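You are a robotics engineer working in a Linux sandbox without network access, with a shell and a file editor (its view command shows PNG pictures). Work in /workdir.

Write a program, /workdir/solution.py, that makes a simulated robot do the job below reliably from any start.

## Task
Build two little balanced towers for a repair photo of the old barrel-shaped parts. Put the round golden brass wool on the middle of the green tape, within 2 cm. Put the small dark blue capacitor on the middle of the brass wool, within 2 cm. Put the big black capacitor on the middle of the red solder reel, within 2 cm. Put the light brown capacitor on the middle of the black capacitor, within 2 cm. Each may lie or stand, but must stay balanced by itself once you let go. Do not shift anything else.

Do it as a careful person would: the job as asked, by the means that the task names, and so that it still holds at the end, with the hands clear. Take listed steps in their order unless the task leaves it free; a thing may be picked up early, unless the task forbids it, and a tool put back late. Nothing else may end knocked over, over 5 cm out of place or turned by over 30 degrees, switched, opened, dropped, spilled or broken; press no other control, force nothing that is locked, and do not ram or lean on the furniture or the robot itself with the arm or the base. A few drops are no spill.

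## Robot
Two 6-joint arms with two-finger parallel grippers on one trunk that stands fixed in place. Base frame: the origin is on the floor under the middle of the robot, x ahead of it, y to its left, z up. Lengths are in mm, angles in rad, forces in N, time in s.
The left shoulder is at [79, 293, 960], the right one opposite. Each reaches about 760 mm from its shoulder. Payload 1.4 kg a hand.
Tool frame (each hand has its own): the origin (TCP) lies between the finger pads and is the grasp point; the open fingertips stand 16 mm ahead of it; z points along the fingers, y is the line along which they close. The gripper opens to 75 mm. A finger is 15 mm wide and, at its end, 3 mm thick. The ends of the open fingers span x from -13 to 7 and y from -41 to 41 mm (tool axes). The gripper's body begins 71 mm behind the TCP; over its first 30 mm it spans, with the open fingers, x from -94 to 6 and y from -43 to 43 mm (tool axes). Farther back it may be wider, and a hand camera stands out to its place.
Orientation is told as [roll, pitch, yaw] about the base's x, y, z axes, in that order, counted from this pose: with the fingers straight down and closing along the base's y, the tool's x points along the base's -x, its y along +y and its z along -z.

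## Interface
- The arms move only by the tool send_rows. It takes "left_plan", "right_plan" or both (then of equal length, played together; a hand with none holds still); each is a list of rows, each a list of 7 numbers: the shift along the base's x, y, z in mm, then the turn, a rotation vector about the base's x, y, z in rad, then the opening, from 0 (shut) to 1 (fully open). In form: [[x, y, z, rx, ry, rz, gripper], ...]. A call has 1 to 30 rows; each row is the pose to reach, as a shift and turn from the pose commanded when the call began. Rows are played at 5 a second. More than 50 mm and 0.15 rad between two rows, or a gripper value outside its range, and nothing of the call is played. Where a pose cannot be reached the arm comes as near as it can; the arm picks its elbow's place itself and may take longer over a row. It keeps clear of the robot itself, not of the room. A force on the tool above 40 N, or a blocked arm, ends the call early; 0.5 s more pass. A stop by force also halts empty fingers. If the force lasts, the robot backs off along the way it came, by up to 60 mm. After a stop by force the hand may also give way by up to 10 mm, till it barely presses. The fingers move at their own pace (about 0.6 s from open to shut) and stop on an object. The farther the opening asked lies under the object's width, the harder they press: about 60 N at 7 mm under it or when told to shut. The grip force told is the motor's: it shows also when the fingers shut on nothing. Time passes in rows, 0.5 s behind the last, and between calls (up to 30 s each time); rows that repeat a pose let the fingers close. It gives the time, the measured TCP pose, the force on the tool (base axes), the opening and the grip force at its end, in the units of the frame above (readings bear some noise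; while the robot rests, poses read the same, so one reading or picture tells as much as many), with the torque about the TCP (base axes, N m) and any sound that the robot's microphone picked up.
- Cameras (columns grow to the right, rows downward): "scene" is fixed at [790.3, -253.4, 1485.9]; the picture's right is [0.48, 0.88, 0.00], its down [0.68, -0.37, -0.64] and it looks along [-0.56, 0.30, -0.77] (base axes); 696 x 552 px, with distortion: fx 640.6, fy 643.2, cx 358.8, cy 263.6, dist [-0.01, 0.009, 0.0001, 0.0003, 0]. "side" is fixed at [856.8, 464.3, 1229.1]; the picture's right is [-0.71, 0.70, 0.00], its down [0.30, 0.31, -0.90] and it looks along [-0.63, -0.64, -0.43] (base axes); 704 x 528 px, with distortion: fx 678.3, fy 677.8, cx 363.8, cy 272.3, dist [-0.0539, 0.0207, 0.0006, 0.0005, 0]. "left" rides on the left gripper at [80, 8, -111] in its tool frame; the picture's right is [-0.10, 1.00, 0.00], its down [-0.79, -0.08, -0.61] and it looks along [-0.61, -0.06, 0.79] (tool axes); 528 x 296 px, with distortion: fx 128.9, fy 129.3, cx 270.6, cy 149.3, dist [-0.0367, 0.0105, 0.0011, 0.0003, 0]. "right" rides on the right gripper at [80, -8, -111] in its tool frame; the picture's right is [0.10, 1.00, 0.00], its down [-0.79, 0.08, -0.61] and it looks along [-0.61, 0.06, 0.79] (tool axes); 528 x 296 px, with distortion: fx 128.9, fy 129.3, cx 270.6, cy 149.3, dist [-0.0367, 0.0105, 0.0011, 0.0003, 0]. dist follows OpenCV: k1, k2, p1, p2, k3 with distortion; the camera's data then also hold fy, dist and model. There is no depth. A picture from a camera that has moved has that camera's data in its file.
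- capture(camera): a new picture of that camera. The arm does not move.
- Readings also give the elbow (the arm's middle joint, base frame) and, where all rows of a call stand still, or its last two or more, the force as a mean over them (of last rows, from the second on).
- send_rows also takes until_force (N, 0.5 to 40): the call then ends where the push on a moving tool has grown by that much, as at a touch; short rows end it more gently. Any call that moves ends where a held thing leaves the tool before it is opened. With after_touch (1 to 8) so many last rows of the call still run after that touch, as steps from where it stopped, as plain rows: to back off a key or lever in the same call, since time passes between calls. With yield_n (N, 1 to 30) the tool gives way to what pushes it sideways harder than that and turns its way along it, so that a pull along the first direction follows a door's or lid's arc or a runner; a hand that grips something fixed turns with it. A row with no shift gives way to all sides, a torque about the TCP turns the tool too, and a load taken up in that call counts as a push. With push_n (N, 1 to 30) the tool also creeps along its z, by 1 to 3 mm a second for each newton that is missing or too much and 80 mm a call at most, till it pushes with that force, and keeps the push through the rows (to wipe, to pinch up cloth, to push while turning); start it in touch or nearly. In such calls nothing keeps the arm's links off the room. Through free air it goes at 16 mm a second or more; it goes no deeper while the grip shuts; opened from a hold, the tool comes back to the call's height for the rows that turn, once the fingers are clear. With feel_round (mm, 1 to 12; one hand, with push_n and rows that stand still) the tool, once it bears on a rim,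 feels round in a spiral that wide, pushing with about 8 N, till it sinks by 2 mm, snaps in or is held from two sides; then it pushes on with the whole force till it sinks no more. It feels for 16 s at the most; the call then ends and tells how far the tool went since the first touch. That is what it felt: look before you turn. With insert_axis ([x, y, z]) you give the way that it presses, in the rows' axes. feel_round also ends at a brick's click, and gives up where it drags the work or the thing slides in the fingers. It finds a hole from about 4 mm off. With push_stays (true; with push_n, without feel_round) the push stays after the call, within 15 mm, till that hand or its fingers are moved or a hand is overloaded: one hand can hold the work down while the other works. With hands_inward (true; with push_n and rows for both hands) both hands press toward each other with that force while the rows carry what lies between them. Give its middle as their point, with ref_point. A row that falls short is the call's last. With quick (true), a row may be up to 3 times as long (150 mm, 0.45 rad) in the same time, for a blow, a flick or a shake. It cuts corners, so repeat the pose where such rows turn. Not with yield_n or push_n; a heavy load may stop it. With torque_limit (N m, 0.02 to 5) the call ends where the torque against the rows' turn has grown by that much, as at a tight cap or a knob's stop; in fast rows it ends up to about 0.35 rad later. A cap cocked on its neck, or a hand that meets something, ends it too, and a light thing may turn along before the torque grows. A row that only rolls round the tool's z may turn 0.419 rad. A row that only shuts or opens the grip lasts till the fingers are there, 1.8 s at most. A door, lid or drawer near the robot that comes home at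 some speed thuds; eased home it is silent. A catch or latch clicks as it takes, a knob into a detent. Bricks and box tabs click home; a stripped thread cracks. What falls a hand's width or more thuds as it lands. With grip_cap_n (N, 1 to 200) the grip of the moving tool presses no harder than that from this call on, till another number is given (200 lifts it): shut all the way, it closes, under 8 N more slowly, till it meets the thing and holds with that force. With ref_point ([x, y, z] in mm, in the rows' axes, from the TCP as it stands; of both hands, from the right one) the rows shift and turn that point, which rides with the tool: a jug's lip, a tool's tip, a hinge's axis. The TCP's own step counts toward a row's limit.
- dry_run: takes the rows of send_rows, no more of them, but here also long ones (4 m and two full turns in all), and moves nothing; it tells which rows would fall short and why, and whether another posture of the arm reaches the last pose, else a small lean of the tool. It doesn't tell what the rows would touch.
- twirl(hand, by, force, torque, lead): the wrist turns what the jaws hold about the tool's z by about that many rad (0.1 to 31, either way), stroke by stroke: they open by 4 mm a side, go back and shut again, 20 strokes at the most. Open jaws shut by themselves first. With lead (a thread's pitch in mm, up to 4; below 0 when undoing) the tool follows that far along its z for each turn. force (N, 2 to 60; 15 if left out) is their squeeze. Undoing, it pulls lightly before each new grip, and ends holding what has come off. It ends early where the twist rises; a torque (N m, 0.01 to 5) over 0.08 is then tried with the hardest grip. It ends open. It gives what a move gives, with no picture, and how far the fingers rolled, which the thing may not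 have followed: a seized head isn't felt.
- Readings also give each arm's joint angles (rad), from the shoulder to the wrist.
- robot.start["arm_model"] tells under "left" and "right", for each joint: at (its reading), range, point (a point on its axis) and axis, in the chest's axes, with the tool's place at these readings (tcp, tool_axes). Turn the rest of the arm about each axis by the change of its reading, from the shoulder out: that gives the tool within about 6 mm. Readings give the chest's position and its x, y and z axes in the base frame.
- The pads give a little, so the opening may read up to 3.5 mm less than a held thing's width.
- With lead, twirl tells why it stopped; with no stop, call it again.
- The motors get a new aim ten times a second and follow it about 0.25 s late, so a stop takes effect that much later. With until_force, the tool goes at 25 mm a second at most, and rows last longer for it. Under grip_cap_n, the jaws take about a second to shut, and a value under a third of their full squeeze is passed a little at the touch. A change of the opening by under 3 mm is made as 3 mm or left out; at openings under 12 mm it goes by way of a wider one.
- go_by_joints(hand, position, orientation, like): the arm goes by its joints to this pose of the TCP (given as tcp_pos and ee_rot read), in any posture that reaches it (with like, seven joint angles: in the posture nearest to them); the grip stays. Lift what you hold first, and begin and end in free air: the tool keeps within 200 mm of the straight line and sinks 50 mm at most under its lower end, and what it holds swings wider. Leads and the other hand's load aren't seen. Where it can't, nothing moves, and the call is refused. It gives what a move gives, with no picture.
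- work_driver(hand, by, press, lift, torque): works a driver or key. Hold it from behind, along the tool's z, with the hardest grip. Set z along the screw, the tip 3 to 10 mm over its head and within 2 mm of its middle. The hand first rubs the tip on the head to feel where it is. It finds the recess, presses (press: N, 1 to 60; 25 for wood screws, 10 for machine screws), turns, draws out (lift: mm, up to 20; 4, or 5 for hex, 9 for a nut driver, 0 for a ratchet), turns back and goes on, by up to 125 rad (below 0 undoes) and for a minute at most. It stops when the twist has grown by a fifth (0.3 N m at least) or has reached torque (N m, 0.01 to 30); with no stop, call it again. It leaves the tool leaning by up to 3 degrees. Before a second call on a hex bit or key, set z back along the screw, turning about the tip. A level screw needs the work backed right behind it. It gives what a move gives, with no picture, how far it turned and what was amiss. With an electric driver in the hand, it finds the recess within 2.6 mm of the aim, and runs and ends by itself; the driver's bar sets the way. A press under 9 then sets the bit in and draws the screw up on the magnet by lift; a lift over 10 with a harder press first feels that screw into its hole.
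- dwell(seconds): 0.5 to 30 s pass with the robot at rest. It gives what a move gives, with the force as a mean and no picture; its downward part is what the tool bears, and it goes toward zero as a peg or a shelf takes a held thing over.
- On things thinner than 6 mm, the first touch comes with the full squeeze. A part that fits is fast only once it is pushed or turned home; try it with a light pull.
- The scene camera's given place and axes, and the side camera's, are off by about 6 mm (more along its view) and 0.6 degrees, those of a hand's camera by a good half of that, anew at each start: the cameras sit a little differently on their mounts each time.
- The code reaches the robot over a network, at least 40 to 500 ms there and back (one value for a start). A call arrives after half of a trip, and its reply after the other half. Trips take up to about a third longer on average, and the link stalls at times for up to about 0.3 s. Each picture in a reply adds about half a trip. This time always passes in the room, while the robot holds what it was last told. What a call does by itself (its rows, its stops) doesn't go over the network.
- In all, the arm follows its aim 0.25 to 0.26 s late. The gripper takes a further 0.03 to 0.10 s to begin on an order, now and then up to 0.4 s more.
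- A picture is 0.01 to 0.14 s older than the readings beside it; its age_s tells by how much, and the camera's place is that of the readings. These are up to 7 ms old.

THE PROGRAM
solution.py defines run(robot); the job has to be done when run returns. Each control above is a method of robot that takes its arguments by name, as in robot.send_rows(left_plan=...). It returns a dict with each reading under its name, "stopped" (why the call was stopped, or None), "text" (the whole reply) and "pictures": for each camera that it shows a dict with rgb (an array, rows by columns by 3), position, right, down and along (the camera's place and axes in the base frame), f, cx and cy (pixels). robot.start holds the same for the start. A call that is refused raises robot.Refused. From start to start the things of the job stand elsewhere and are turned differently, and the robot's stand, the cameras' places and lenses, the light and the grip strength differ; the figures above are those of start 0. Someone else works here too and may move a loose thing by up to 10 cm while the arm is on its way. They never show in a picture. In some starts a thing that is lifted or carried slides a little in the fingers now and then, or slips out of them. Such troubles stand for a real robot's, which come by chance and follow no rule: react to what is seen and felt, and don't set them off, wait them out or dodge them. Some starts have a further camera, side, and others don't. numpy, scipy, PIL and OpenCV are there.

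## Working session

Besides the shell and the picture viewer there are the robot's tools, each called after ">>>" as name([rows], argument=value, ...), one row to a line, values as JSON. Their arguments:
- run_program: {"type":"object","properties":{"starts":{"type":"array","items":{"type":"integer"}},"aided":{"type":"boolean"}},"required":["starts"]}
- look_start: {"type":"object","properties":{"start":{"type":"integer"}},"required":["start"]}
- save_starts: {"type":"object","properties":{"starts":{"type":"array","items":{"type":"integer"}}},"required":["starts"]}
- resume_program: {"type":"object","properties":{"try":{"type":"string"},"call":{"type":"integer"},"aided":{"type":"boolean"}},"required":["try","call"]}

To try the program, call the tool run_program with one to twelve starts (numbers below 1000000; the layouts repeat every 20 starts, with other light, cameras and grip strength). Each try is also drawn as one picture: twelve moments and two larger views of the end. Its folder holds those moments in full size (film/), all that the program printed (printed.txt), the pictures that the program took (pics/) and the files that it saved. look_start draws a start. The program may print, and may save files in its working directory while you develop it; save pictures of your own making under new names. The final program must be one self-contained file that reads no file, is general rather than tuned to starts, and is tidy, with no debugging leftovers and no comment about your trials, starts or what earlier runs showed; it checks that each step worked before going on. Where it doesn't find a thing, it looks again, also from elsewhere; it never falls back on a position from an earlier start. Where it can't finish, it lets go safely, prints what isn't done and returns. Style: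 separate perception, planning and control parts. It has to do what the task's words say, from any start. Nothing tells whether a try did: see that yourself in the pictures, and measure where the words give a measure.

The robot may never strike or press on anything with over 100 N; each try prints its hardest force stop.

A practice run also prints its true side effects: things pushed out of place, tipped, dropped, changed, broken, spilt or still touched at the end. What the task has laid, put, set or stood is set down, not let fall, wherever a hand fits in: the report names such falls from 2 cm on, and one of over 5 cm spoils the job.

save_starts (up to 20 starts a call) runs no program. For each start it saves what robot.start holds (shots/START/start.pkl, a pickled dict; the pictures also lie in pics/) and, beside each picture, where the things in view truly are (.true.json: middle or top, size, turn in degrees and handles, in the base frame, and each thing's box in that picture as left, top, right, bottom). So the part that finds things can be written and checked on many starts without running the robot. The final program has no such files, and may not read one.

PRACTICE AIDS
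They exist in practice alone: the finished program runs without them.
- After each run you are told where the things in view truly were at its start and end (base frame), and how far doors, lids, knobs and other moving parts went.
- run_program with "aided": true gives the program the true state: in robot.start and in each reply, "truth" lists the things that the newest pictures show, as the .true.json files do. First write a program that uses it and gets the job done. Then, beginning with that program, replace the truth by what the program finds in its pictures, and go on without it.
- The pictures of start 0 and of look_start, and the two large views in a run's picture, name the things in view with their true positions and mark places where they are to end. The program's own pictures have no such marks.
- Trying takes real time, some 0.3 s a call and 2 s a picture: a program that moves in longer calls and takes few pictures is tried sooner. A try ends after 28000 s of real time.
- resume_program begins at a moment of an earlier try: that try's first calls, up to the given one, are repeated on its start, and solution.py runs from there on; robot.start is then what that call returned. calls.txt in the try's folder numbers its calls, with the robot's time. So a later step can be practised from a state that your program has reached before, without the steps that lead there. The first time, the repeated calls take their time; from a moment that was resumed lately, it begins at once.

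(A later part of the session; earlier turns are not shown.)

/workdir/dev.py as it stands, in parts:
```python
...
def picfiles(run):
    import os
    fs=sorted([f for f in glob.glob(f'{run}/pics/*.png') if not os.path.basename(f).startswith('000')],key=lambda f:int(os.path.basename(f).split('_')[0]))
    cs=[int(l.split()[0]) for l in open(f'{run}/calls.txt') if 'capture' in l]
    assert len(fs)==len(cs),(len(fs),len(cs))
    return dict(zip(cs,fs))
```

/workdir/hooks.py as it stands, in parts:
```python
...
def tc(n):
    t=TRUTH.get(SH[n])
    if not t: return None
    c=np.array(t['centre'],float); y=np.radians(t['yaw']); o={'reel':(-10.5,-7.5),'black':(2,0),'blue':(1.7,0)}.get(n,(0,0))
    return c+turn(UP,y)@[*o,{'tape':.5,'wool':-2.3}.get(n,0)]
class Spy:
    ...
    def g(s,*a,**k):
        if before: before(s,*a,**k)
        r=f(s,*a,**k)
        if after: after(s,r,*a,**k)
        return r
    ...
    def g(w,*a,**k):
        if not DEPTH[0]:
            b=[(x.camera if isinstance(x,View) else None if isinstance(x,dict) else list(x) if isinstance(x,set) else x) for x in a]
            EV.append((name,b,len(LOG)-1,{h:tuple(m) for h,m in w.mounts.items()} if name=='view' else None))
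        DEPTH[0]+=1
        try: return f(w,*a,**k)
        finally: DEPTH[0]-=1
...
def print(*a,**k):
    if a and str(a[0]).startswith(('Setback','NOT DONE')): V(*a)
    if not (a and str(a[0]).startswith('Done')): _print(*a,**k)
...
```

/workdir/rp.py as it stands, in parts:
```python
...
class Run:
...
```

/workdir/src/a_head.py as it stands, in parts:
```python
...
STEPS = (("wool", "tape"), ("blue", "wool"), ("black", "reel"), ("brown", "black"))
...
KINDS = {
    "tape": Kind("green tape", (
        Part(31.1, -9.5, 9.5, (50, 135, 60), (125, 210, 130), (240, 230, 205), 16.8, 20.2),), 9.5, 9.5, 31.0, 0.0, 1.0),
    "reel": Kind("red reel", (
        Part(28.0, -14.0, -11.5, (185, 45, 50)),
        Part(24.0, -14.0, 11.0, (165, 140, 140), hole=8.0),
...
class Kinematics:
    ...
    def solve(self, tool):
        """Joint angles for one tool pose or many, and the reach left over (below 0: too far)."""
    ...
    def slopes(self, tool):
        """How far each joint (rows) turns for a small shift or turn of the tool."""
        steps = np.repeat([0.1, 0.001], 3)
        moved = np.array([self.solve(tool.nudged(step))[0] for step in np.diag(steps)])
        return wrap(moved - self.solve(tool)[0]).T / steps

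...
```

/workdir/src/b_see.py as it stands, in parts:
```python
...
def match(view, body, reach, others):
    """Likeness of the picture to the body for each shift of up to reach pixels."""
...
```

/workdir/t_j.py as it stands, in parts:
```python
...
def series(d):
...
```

```bash
cd /workdir; cat > t_low.py <<'E'
from t_j import *
import re
np.set_printoptions(precision=1,suppress=True,formatter={'float':'{:5.1f}'.format})
rows=[]
for d in sorted(sum([glob.glob('runs/%s_*'%a) for a in sys.argv[1:]],[])):
    R=Run(d); S={s['i']:s for s in series(d)}; asked={}
    for l in open(d+'/verb.txt'):
        m=re.match(r'#(\d+) ',l)
        if m: i=int(m[1])
        m=re.match(r' +asked \[(.*?)\] miss \[(.*?)\] deg \[(.*?)\] push (.*)',l)
        if m: asked[i]=[float(x) for g in m.groups() for x in g.split()]
    held=None
    for e in R.EV:
        if e[0]=='take': held=e[1][1]
        if e[0]=='let_go' and e[1][0]:
            sup=e[1][0]; i=e[2]-2; seq=[]
            while i in asked and S[i]['n']==4 and np.allclose(R.L[i][1][S[i]['h']+'_plan'][-1],R.L[i][1][S[i]['h']+'_plan'][-2]): seq.insert(0,i); i-=1
            ex=0; out=[]
            for i in seq:
                gap=(tc(R.T[i],held)-tc(R.T[i],sup))[2]-KINDS[held].below-KINDS[sup].above
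                s=S[i]; zl=(s['read'].p-s['cmd'].p)[2]
                rows.append((gap,zl,s['lag'][1],asked[i][9],s['F'][2])); out.append('%3.0f:%4.1f/%4.1f/%4.1f'%(gap,zl,s['lag'][1],asked[i][9]))
            print(d[10:].ljust(3),held.ljust(5),' '.join(out))
A=np.array(rows)
print('free ',np.percentile(A[A[:,0]>1.4,1:],[0,10,50,90,100],axis=0).T)
print('touch',np.percentile(A[A[:,0]<.6,1:],[0,10,50,90,100],axis=0).T)
E
OMP_NUM_THREADS=1 python3 t_low.py 013 014
```

```text
tart10 wool    6: 8.3/15.3/ 0.6   3: 9.1/14.7/ 0.8   1: 9.7/14.5/ 1.4   1:11.5/18.9/ 3.2
tart10 blue    1: 7.6/18.1/ 0.7   0:12.2/18.3/ 3.9
tart10 black   3: 7.8/11.9/ 0.9   1: 8.9/14.4/ 1.8   1:12.4/18.0/ 1.3   1:14.3/20.0/ 1.5   1:16.0/19.4/ 2.0   1:18.1/21.4/ 1.2   0:19.8/23.2/ 2.4
tart10 brown   3: 6.5/13.3/ 0.1   0: 8.8/12.2/ 1.2   0:11.0/15.1/ 1.1   0:12.3/14.5/ 1.2   0:14.1/15.8/ 0.9   0:16.1/18.2/ 1.3   0:18.1/20.8/ 2.2
tart11 wool    3: 6.5/15.2/ 0.7   1: 9.3/15.5/ 2.7
tart11 blue   -1: 7.3/15.0/ 0.7   0:11.3/18.0/ 3.1
tart11 black   9: 7.3/13.0/ 0.4   5: 7.3/14.6/ 0.7   0: 6.5/ 9.7/ 0.5   0: 9.6/13.0/ 3.2
tart11 brown   4: 7.0/12.6/ 0.1   1: 7.4/10.4/-0.6   0: 8.9/13.3/ 1.0   0:10.4/14.9/ 2.6
tart12 wool    8: 7.1/16.4/ 0.8   3: 6.2/16.4/ 0.4   1: 9.2/17.8/ 1.9   1:12.0/19.6/ 4.3
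tart12 blue    1: 6.9/10.5/ 1.0   0: 8.4/13.4/ 0.5   0:10.3/15.2/ 2.7   0:12.2/18.8/ 3.9
tart12 black   5: 6.8/11.0/-0.6   1: 6.9/13.2/-0.3   1: 9.7/14.6/ 1.4   1:11.5/19.5/ 2.1
tart12 brown   0: 5.3/14.5/-0.7   0:10.9/15.8/ 1.9   0:12.6/17.5/ 2.9
tart13 wool    1: 4.5/ 4.2/-1.0   1: 9.1/12.3/ 3.1
tart13 blue    5: 7.0/15.7/ 1.4   1: 7.9/15.3/ 1.3  -1:10.1/15.7/ 1.1  -1:12.1/18.8/ 2.7
tart13 black   3: 7.8/18.3/ 0.3   0:10.9/14.1/ 0.6   0:12.7/15.5/ 1.7   0:14.6/20.6/ 3.1
tart13 brown   1: 7.4/13.6/ 1.1   0:10.4/17.2/ 2.7
tart14 wool    4: 7.0/12.4/ 0.6   1: 6.3/12.4/ 0.8   1: 9.6/17.0/ 1.3   1:12.1/20.5/ 2.7
tart14 blue    0: 3.8/ 6.6/-0.0   0: 8.6/14.7/ 3.1
tart14 black   6: 7.7/13.6/-0.6   3: 6.7/14.8/-0.2   0: 9.4/14.6/ 0.7   0:11.3/17.1/ 1.2   0:13.1/19.3/ 2.4
tart14 brown   0: 6.5/19.4/ 0.7   0:13.1/20.7/ 3.5
tart15 wool    6: 7.7/14.3/ 0.4   1: 6.1/15.3/-0.7   1:11.6/16.1/ 1.2   1:13.4/18.4/ 2.3
tart15 blue    7: 4.1/ 6.4/ 0.7   2: 4.4/10.8/ 1.0   0: 7.9/13.2/-0.6   0:10.9/16.0/ 2.8
tart15 black   0: 3.3/ 3.8/ 0.4   0: 8.1/11.8/ 3.8
tart15 brown   2: 3.2/ 3.3/-0.8   0: 5.0/ 8.1/ 1.9   0: 8.3/12.4/ 3.3
tart16 wool    4: 6.6/16.9/ 0.4   1: 7.6/13.5/ 1.6   1: 9.6/16.6/ 2.0   1:11.7/20.4/ 2.7
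tart16 blue    3: 7.3/15.2/ 0.6   0: 7.9/15.4/ 1.0   0:10.7/17.1/ 1.7   0:12.6/18.5/ 3.0
tart16 black   4: 6.1/16.7/ 0.9   0: 5.8/11.7/ 1.1   0: 8.2/15.4/ 1.3   0:10.1/19.9/ 3.9
tart16 brown   2: 4.2/ 9.3/ 0.1   0: 5.9/12.7/ 1.4   0: 8.4/15.2/ 3.4
tart17 wool    6: 6.1/13.8/ 0.5   1: 6.1/ 9.9/-1.3   1:10.0/15.7/ 2.3
tart17 blue    2: 4.3/11.4/ 2.3
tart17 black   1: 9.2/21.4/-0.5   0:14.1/25.7/ 1.3   0:17.1/28.3/ 3.3
tart17 brown   5: 8.5/14.9/ 1.8   1: 7.5/16.2/ 0.5   0:11.8/15.7/ 1.3   0:13.7/19.2/ 2.5
tart18 wool    2: 2.4/ 4.9/-1.1   1: 8.0/13.6/ 0.7   1: 9.8/16.4/ 1.2   1:11.6/19.1/ 2.0   1:13.5/22.1/ 3.9
tart18 blue    4: 7.1/13.6/ 1.1   1: 6.9/13.9/ 0.5   0: 8.9/14.7/ 2.0
tart18 black   3: 4.7/14.0/-0.0   0: 6.4/15.1/ 2.3
tart18 brown   1: 4.4/ 5.4/-0.6   0: 7.3/14.9/ 2.6
tart19 wool    6: 7.0/15.6/ 1.5   1: 6.5/11.2/ 0.4   1: 9.7/16.8/ 3.6
tart19 blue    0: 7.5/13.5/ 0.4   0:10.4/14.3/ 2.9
tart19 black   2: 5.4/ 7.4/-0.2   1: 7.8/11.0/ 2.5
tart19 brown   0: 6.2/16.5/ 1.5   0:12.4/17.8/ 2.4
tart2 wool    1: 4.9/ 5.9/ 0.2   1: 9.1/11.2/ 0.5   1:11.1/16.8/ 2.8
tart2 blue    6: 6.2/10.1/ 0.9   2: 6.0/ 9.4/ 1.0   0: 8.3/12.3/ 1.3   0:10.3/15.8/ 1.3   0:11.4/17.8/ 2.7
tart2 black   5: 6.7/10.9/-1.0   0: 5.2/ 9.9/ 0.4   0: 9.8/12.3/ 1.3   0:11.7/13.9/ 2.0   0:13.6/17.5/ 2.7
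tart2 brown   0: 4.1/ 8.8/ 0.0   0: 9.2/10.5/ 2.9
free  [[  2.4   4.2   6.7   7.8   9.1]
 [  3.3   8.2  13.6  16.4  18.3]
 [ -1.1  -0.6   0.6   1.3   2.3]
 [ -0.1   0.6   1.3   2.0   2.8]]
touch [[  3.3   5.9  10.3  13.8  19.8]
 [  3.8  11.2  15.2  19.6  28.3]
 [ -0.7   0.5   1.9   3.3   3.9]
 [ -0.3   1.4   2.8   4.2   4.9]]
```

```bash
cd /workdir; cat >> t_low.py <<'E'
E
cat > t_low2.py <<'E'
from t_j import *
import re
np.set_printoptions(precision=1,suppress=True,formatter={'float':'{:5.1f}'.format})
SLACK = np.array([0.0035, 0.012, 0.0085, 0.006, 0.006, 0.005])
rows=[]
for d in sorted(sum([glob.glob('runs/%s_*'%a) for a in sys.argv[1:]],[])):
    R=Run(d); S={s['i']:s for s in series(d)}; asked={}; grasps=[]
    for l in open(d+'/verb.txt'):
        m=re.match(r'#(\d+) ',l)
        if m: i=int(m[1])
        m=re.match(r' +asked \[(.*?)\] miss \[(.*?)\] deg \[(.*?)\] push (.*)',l)
        if m: asked[i]=[float(x) for g in m.groups() for x in g.split()]
    held=None; H={}
    for e in R.EV:
        if e[0]=='take': held=e[1][1]; H[e[2]]=held
        if e[0]=='let_go' and e[1][0]: H[e[2]]=None; H[-e[2]]=e[1][0]
    held=None; out=[]
    for i in sorted(S):
        if i in H: held=H[i]
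        s=S[i]
        if i not in asked or asked[i][2]>-1.9: continue
        sl=s['K'].slopes(s['read']); sag=-np.linalg.solve(sl,SLACK*np.clip(-sl[:,2]*3/0.003,-1,1))[2]
        r=np.linalg.norm((s['read'].p-s['K'].base)[:2])
        if held:
            sup=dict(STEPS)[held]; gap=(tc(R.T[i],held)-tc(R.T[i],sup))[2]-KINDS[held].below-KINDS[sup].above
        else: gap=s['read'].p[2]-805
        slow=np.allclose(R.L[i][1][s['h']+'_plan'][-1],R.L[i][1][s['h']+'_plan'][-2])
        rows.append((gap,(s['read'].p-s['cmd'].p)[2],sag,r,s['F'][2],slow,bool(held),asked[i][2],int(d.split('start')[1])+100*(s['h']=='left')))
A=np.array(rows); free=A[:,0]>1.4
for nm,m in (('slow free',free&(A[:,5]>0)),('fast free',free&(A[:,5]==0)&(A[:,7]<-6)),('fast small',free&(A[:,5]==0)&(A[:,7]>=-6))):
    B=A[m]; print(nm,len(B),'lag',np.percentile(B[:,1],[0,10,50,90,100]),'sag',np.percentile(B[:,2],[0,50,100]),'res',np.percentile(B[:,1]-B[:,2],[0,10,50,90,100]),'F',np.percentile(B[:,4],[0,10,50,90,100]))
    print('    corr',np.corrcoef(B[:,1]-B[:,2],B[:,4])[0,1],'lag vs r',np.polyfit(B[:,3]/100,B[:,1],1),'sum',np.percentile(B[:,1]-B[:,2]+B[:,4],[0,10,50,90,100]))
B=A[(A[:,0]<.6)&(A[:,6]>0)]; print(np.polyfit(B[:,1]-B[:,2],B[:,4],1))
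for k in np.unique(A[:,8]):
    B=A[free&(A[:,8]==k)]; print(int(k),'%.1f/%.1f'%(np.median(B[:,1]-B[:,2]),np.max(B[:,1]-B[:,2])),end='  ')
E
OMP_NUM_THREADS=1 python3 t_low2.py 013 014
```

```text
slow free 57 lag [  2.4   4.3   6.7   9.2  14.4] sag [  4.1   7.8   9.5] res [ -5.0  -2.5  -1.0   1.1   4.9] F [ -0.1   0.8   1.6   2.3   4.2]
    corr 0.5554065381553188 lag vs r [  1.8  -2.2] sum [ -4.6  -1.6   0.5   3.0   9.1]
fast free 206 lag [ -8.8   1.3   4.0   7.4   9.9] sag [  2.3   7.2   9.6] res [-16.2  -5.5  -3.3  -0.1   3.1] F [ -2.2  -0.2   0.9   2.0   3.1]
    corr 0.3427397653531142 lag vs r [  1.2  -1.4] sum [-15.9  -5.5  -2.7   1.4   5.3]
fast small 13 lag [-10.0  -7.5   4.4   7.1   8.2] sag [  5.1   7.2   9.5] res [-16.3 -14.9  -3.6   0.6   2.1] F [ -1.6  -1.1   0.7   1.2   1.4]
    corr 0.45793843161958203 lag vs r [  1.0  -4.0] sum [-17.1 -15.0  -2.6   1.6   3.4]
[  0.2   2.2]
2 -1.8/4.9  10 -3.5/2.4  11 -2.6/-0.0  12 -1.5/0.6  13 -3.9/-0.6  14 -1.4/-0.1  15 -1.7/2.4  16 -2.6/0.5  17 -4.0/-0.5  18 -3.1/-0.5  19 -4.1/2.1  102 -4.7/-0.7  111 -0.8/1.8  112 -1.4/0.1  113 -2.8/1.5  114 -1.7/1.0  115 -0.9/3.1  116 -2.1/-0.3  117 -1.1/2.9  118 -2.5/0.3  119 -1.6/1.3  
```

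```bash
cd /workdir; sed -n '1563,1600p' runs/015_start20/verb.txt | cut -c1-175; echo ...; sed -n '431,462p' runs/015_start20/verb.txt | cut -c1-175; python3 - <<'E'
from dev import *
PF=picfiles('runs/015_start20'); ks=sorted(PF); print([(k,PF[k][-9:]) for k in ks[-4:]])
f=[PF[k] for k in ks if 'scene' in PF[k]][-1]; g=[PF[k] for k in ks if 'side' in PF[k]][-1]
a=cv2.imread(f)[270:440,130:300]; b=cv2.imread(g)[230:400,200:370]; c=cv2.imread(PF[371])[50:220,180:350]
cv2.imwrite('v/m.png',cv2.resize(np.hstack([a,b,c]),None,fx=3,fy=3,interpolation=cv2.INTER_CUBIC))
E
```

```text
#372 l 18 [-236.   477.1  107.4] [ 1.6 33.7 72.6] -> [ 276.2  448.5 1013.1] F [1.4, 0.2, 1.0] w 36.3 
#373 capture scene
      tape  sc 0.86 sur  0.8 nz 26.5 [ 0.1  0.2 -3.2] [0.9 0.3] sd [0.1 0.1 0.9]
      reel  sc 0.34 sur 20.5 nz 39.9 [-1.   0.4  8.4] [2.1 1.1] sd [0.2 0.2 3.8]
      reel  sc 0.36 sur  1.4 nz 39.9 [-1.4  0.5 12.2] [-3.2  2. ] sd [0.1 0.2 3.4]
      wool  sc 0.72 sur  6.0 nz 39.4 [-2.2 -0.2  4.3] [ 1.6 -1. ] sd [0.2 0.3 1.3]
      brown sc 0.47 sur  8.6 nz 29.0 [ 3.8  5.5 13.8] [-3.2  0.6 -9. ] sd [0.3 0.5 0.8]
      brown sc 0.51 sur  5.9 nz 27.2 [ 9.   5.7 14.9] [-0.1 -4.3 -7.1] sd [0.4 0.4 0.7]
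      brown sc 0.53 sur  2.7 nz 29.8 [ 3.9  5.4 14.2] [-2.1 -3.1  3.4] sd [0.3 0.5 0.8]
      brown sc 0.42 sur  2.4 nz 28.0 [ 4.4  4.7 11.8] [-0.2 -1.3 -4.1] sd [0.2 0.3 1.6]
      brown sc 0.45 sur  4.2 nz 26.8 [ 8.5  5.  14.7] [-0.4  2.1  2.7] sd [0.2 0.3 0.8]
      black sc 0.67 sur  7.4 nz 22.3 [  0.1   0.1 -13.9] [  2.2   0.7 -21.4] sd [0.2 0.3 3.5]
      blue  sc 0.40 sur  0.5 nz 29.6 [-0.3  0.6 23. ] [0.6 3.5 0.2] sd [1.3 2.7 2.1]
   seen ['black', 'blue', 'brown', 'reel', 'tape', 'wool'] 
SURVEY {'tape': '[ 0.1 -2.5 -2.1]', 'reel': '[ 0.  -3.1 -1.6]', 'wool': '[-2.6  0.6 -2.5]', 'brown': '[-10.  -40.6  39.6]', 'black': '[ 0.8 -0.2 -2.7]', 'blue': '[ 65.9 113.5 
  after survey {'brown': ('black', True, '[516.  16. 797.]', 90, 'err 58'), 'blue': (None, True, '[ 469.3 -116.7  794. ]', 90, 'err 131')}
NOT DONE: the dark blue capacitor on the middle of the brass wool.
cpu 517
...
#129 l 20 [-165.5  575.8  106.7] [ 8.7 40.5 73. ] -> [ 330.  431. 1007.] F [6.1, 4.0, 3.0] w 34.5 
#130 l 2 [-55.7  16.5  13.1] [-2.4  4.1  9.3] -> [ 274.6  445.6 1020.1] F [4.9, 4.2, 3.6] w 34.5 
#131 capture scene
      tape  sc 0.79 sur  5.9 nz 33.0 [ 0.6  0.2 -3.1] [1.6 2.2] sd [0.2 0.2 0.8]
      reel  sc 0.62 sur  0.9 nz 25.5 [-0.1 -0.1  9.4] [-2.5  1. ] sd [0.1 0.1 1.5]
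      wool  sc 0.68 sur  7.5 nz 39.6 [-2.6  0.2  4. ] [ 0.3 -3.5] sd [0.2 0.3 1.4]
      brown sc 0.85 sur  1.6 nz 15.1 [ 0.1 -0.1 13. ] [-1.2  3.9  5.7] sd [0.1 0.1 2.2]
      black sc 0.80 sur  0.2 nz 11.9 [-0.1 -0.   8.8] [ 0.3  1.4 -1.1] sd [0.1 0.1 2.6]
      blue  sc 0.03 sur  8.2 nz 39.9 [6.  2.8 8.2] [ 2.3 -5.  -4.5] sd [ 0.7  0.6 12.2]
      blue  sc 0.02 sur  4.0 nz 41.2 [ 5.8  3.3 30.7] [ -5.1  -0.2 -12.1] sd [ 0.8  0.6 22.9]
      blue  sc 0.04 sur 11.4 nz 23.8 [-4.8 -8.3 14.3] [22.2 30.  -4.8] sd [0.9 0.7 3.2]
      blue  sc 0.02 sur  6.4 nz 35.3 [ 7.   6.8 15.9] [ -0.3  -6.1 -16.2] sd [0.9 0.6 2.9]
      blue  sc 0.08 sur 12.4 nz 27.9 [-12.1  13.2  -9.2] [ 4.4 -0.7 13.9] sd [ 0.7  0.8 39.1]
   search blue [(0.16, '[ 461.3 -114.3  787.6]', None), (0.03, '[474.5 -65.2 787.6]', None), (0.01, '[499.1 -43.9 815.6]', 'reel'), (0.0, '[488.  -74.7 787.6]', None)]
   recover blue scene False
   seen ['black', 'brown', 'reel', 'tape', 'wool'] 
#132 capture side
      tape  sc 0.62 sur  2.1 nz 18.2 [-4.2 -6.6  5.3] [-2.3  2.4] sd [0.2 0.2 0.7]
      reel  sc 0.65 sur  7.6 nz 22.7 [ 2.1 -1.5 -2.7] [2.6 0.5] sd [0.1 0.1 2.7]
      wool  sc 0.81 sur 40.2 nz 28.2 [4.8 2.7 0. ] [-4.6 -2. ] sd [0.2 0.2 0.8]
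      brown sc 0.84 sur 21.0 nz  6.4 [-2.8  2.  14. ] [-0.9  0.4  0.4] sd [0.1 0.1 3.8]
      black sc 0.87 sur  2.1 nz  8.6 [-0.7  1.1  7.8] [-1.1 -0.4 -0.6] sd [0.1 0.1 4.9]
      blue  sc 0.00 sur  3.6 nz 10.2 [2.4 1.7 4.9] [-14.3   2.2  -4.8] sd [ 0.4  0.4 21.1]
      blue  sc 0.00 sur  2.0 nz 10.3 [3.1 2.4 1.1] [-8.3  5.3 -5.6] sd [ 0.8  0.4 18.6]
      blue  sc 0.01 sur  4.2 nz 10.4 [2.3 2.8 6.3] [ -7.5  -7.5 -17.6] sd [ 0.5  0.3 15.4]
      blue  sc 0.02 sur  2.7 nz  9.1 [2.7 0.8 0. ] [-3.8 15.3  9.4] sd [ 0.9  0.6 19.8]
      blue  sc -0.00 sur  3.1 nz  8.3 [ 1.5 -1.1  6.8] [-22.4  -4.6   3.3] sd [ 0.8  0.5 19.1]
   search blue [(0.01, '[ 472.9 -261.2  788.3]', None), (0.0, '[486.6 -72.4 788.3]', None), (-0.0, '[ 478.  -174.5  807.3]', 'tape'), (-0.01, '[503.2 -37.1 816.3]', 'reel')]
   recover blue side False
   seen ['black', 'brown', 'reel', 'tape'] 
#133 l 3 [ 29.1 -70.2 -21. ] [ -1.5   0.5 -17. ] -> [299.1 378.1 999.3] F [1.0, 1.6, 0.9] w 34.5 
#134 r 3 [27.1 70.6 -9. ] [-1.2 -0.1 16.4] -> [ 301.  -372.9  999.1] F [6.7, -2.4, 2.9] w 71.3 
[(365, '_left.png'), (372, '_left.png'), (375, '_left.png'), (377, 'scene.png')]Traceback (most recent call last):
  File "<stdin>", line 4, in <module>
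KeyError: 371
```

View /workdir/v/m.png

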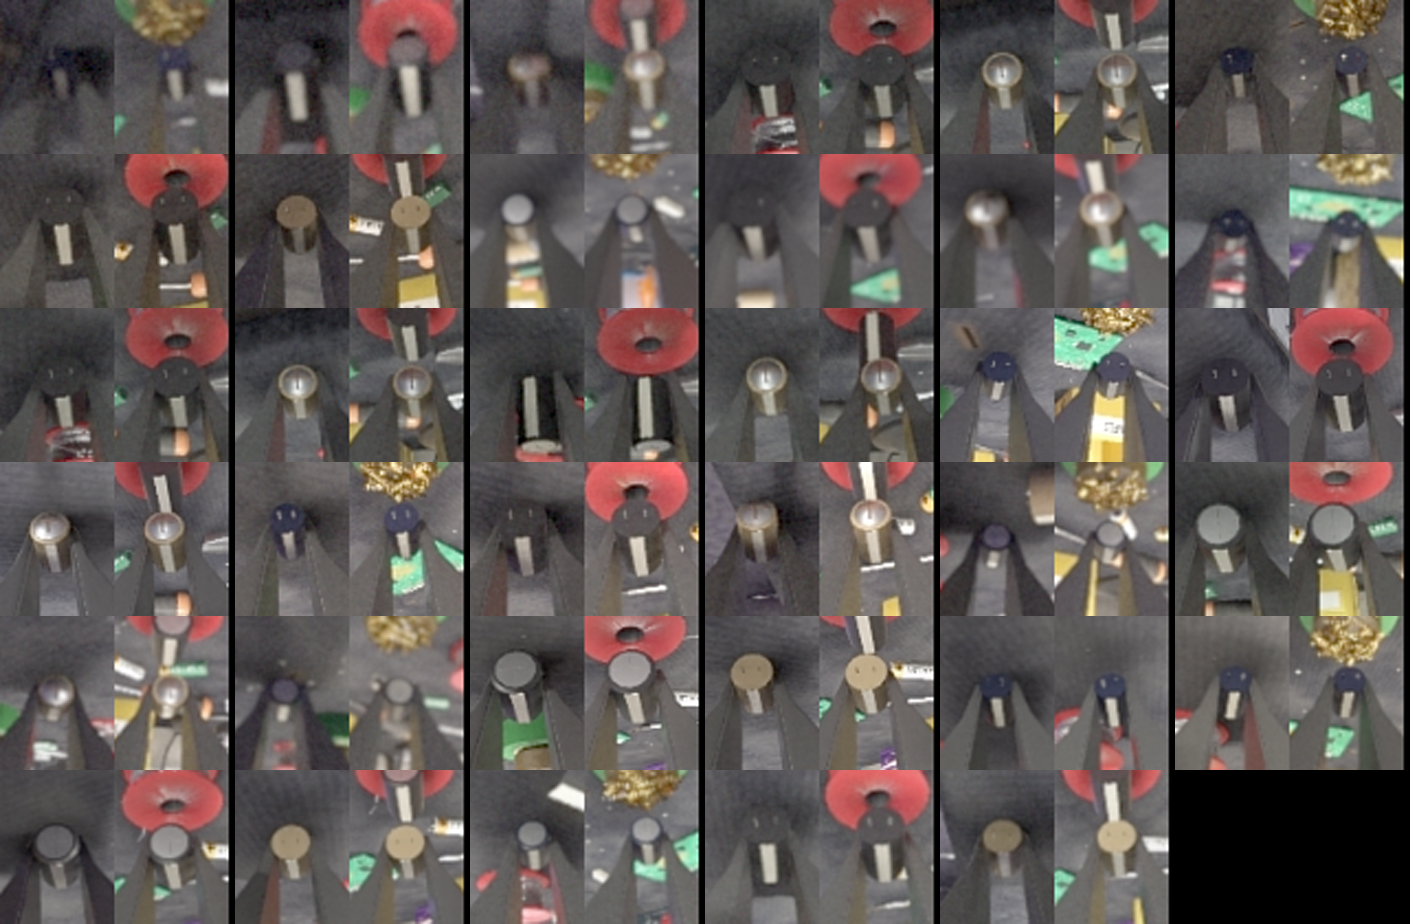

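```bash
cd /workdir && ls && ls src && wc -l src/* && cat build.py
```

```text
build.py
cand_scene_0.pkl
cand_scene_30.pkl
crop.py
dev.py
exp5.py
explib.py
hooks.py
o1.txt
o2.txt
old
pics
rp.py
runs
shots
solution.py
src
start0
starts.txt
summ.sh
t_app.py
t_cv.py
t_find.py
t_fs.py
t_hold.py
t_hq.py
t_j.py
t_j2.py
t_lag.py
t_low.py
t_low2.py
t_map.py
t_open.py
t_rel.py
t_slide.py
t_smoke.py
t_wool.py
v
x_slip.py
x_touch.py
a_head.py
b_see.py
c_find.py
d_world.py
e_plan.py
f_act.py
  210 src/a_head.py
  301 src/b_see.py
  117 src/c_find.py
  263 src/d_world.py
  223 src/e_plan.py
  360 src/f_act.py
 1474 total
import sys,glob,re
text=''
for f in sorted(glob.glob('src/?_*.py')):
    s=re.sub(r'^from \w_\w+ import \*\n','',open(f).read(),flags=re.M)
    text+=('\n\n' if text else '')+s.rstrip('\n')+'\n'
if 'final' in sys.argv:
    text='\n'.join(l for l in text.split('\n') if 'TRACE' not in l and 'DEBUG' not in l)
else:
    text+=open('hooks.py').read()
    for extra in sys.argv[1:]: text+=open(extra).read()
open('solution.py','w').write(text); compile(text,'solution.py','exec'); print(len(text.split('\n')),'lines')
```

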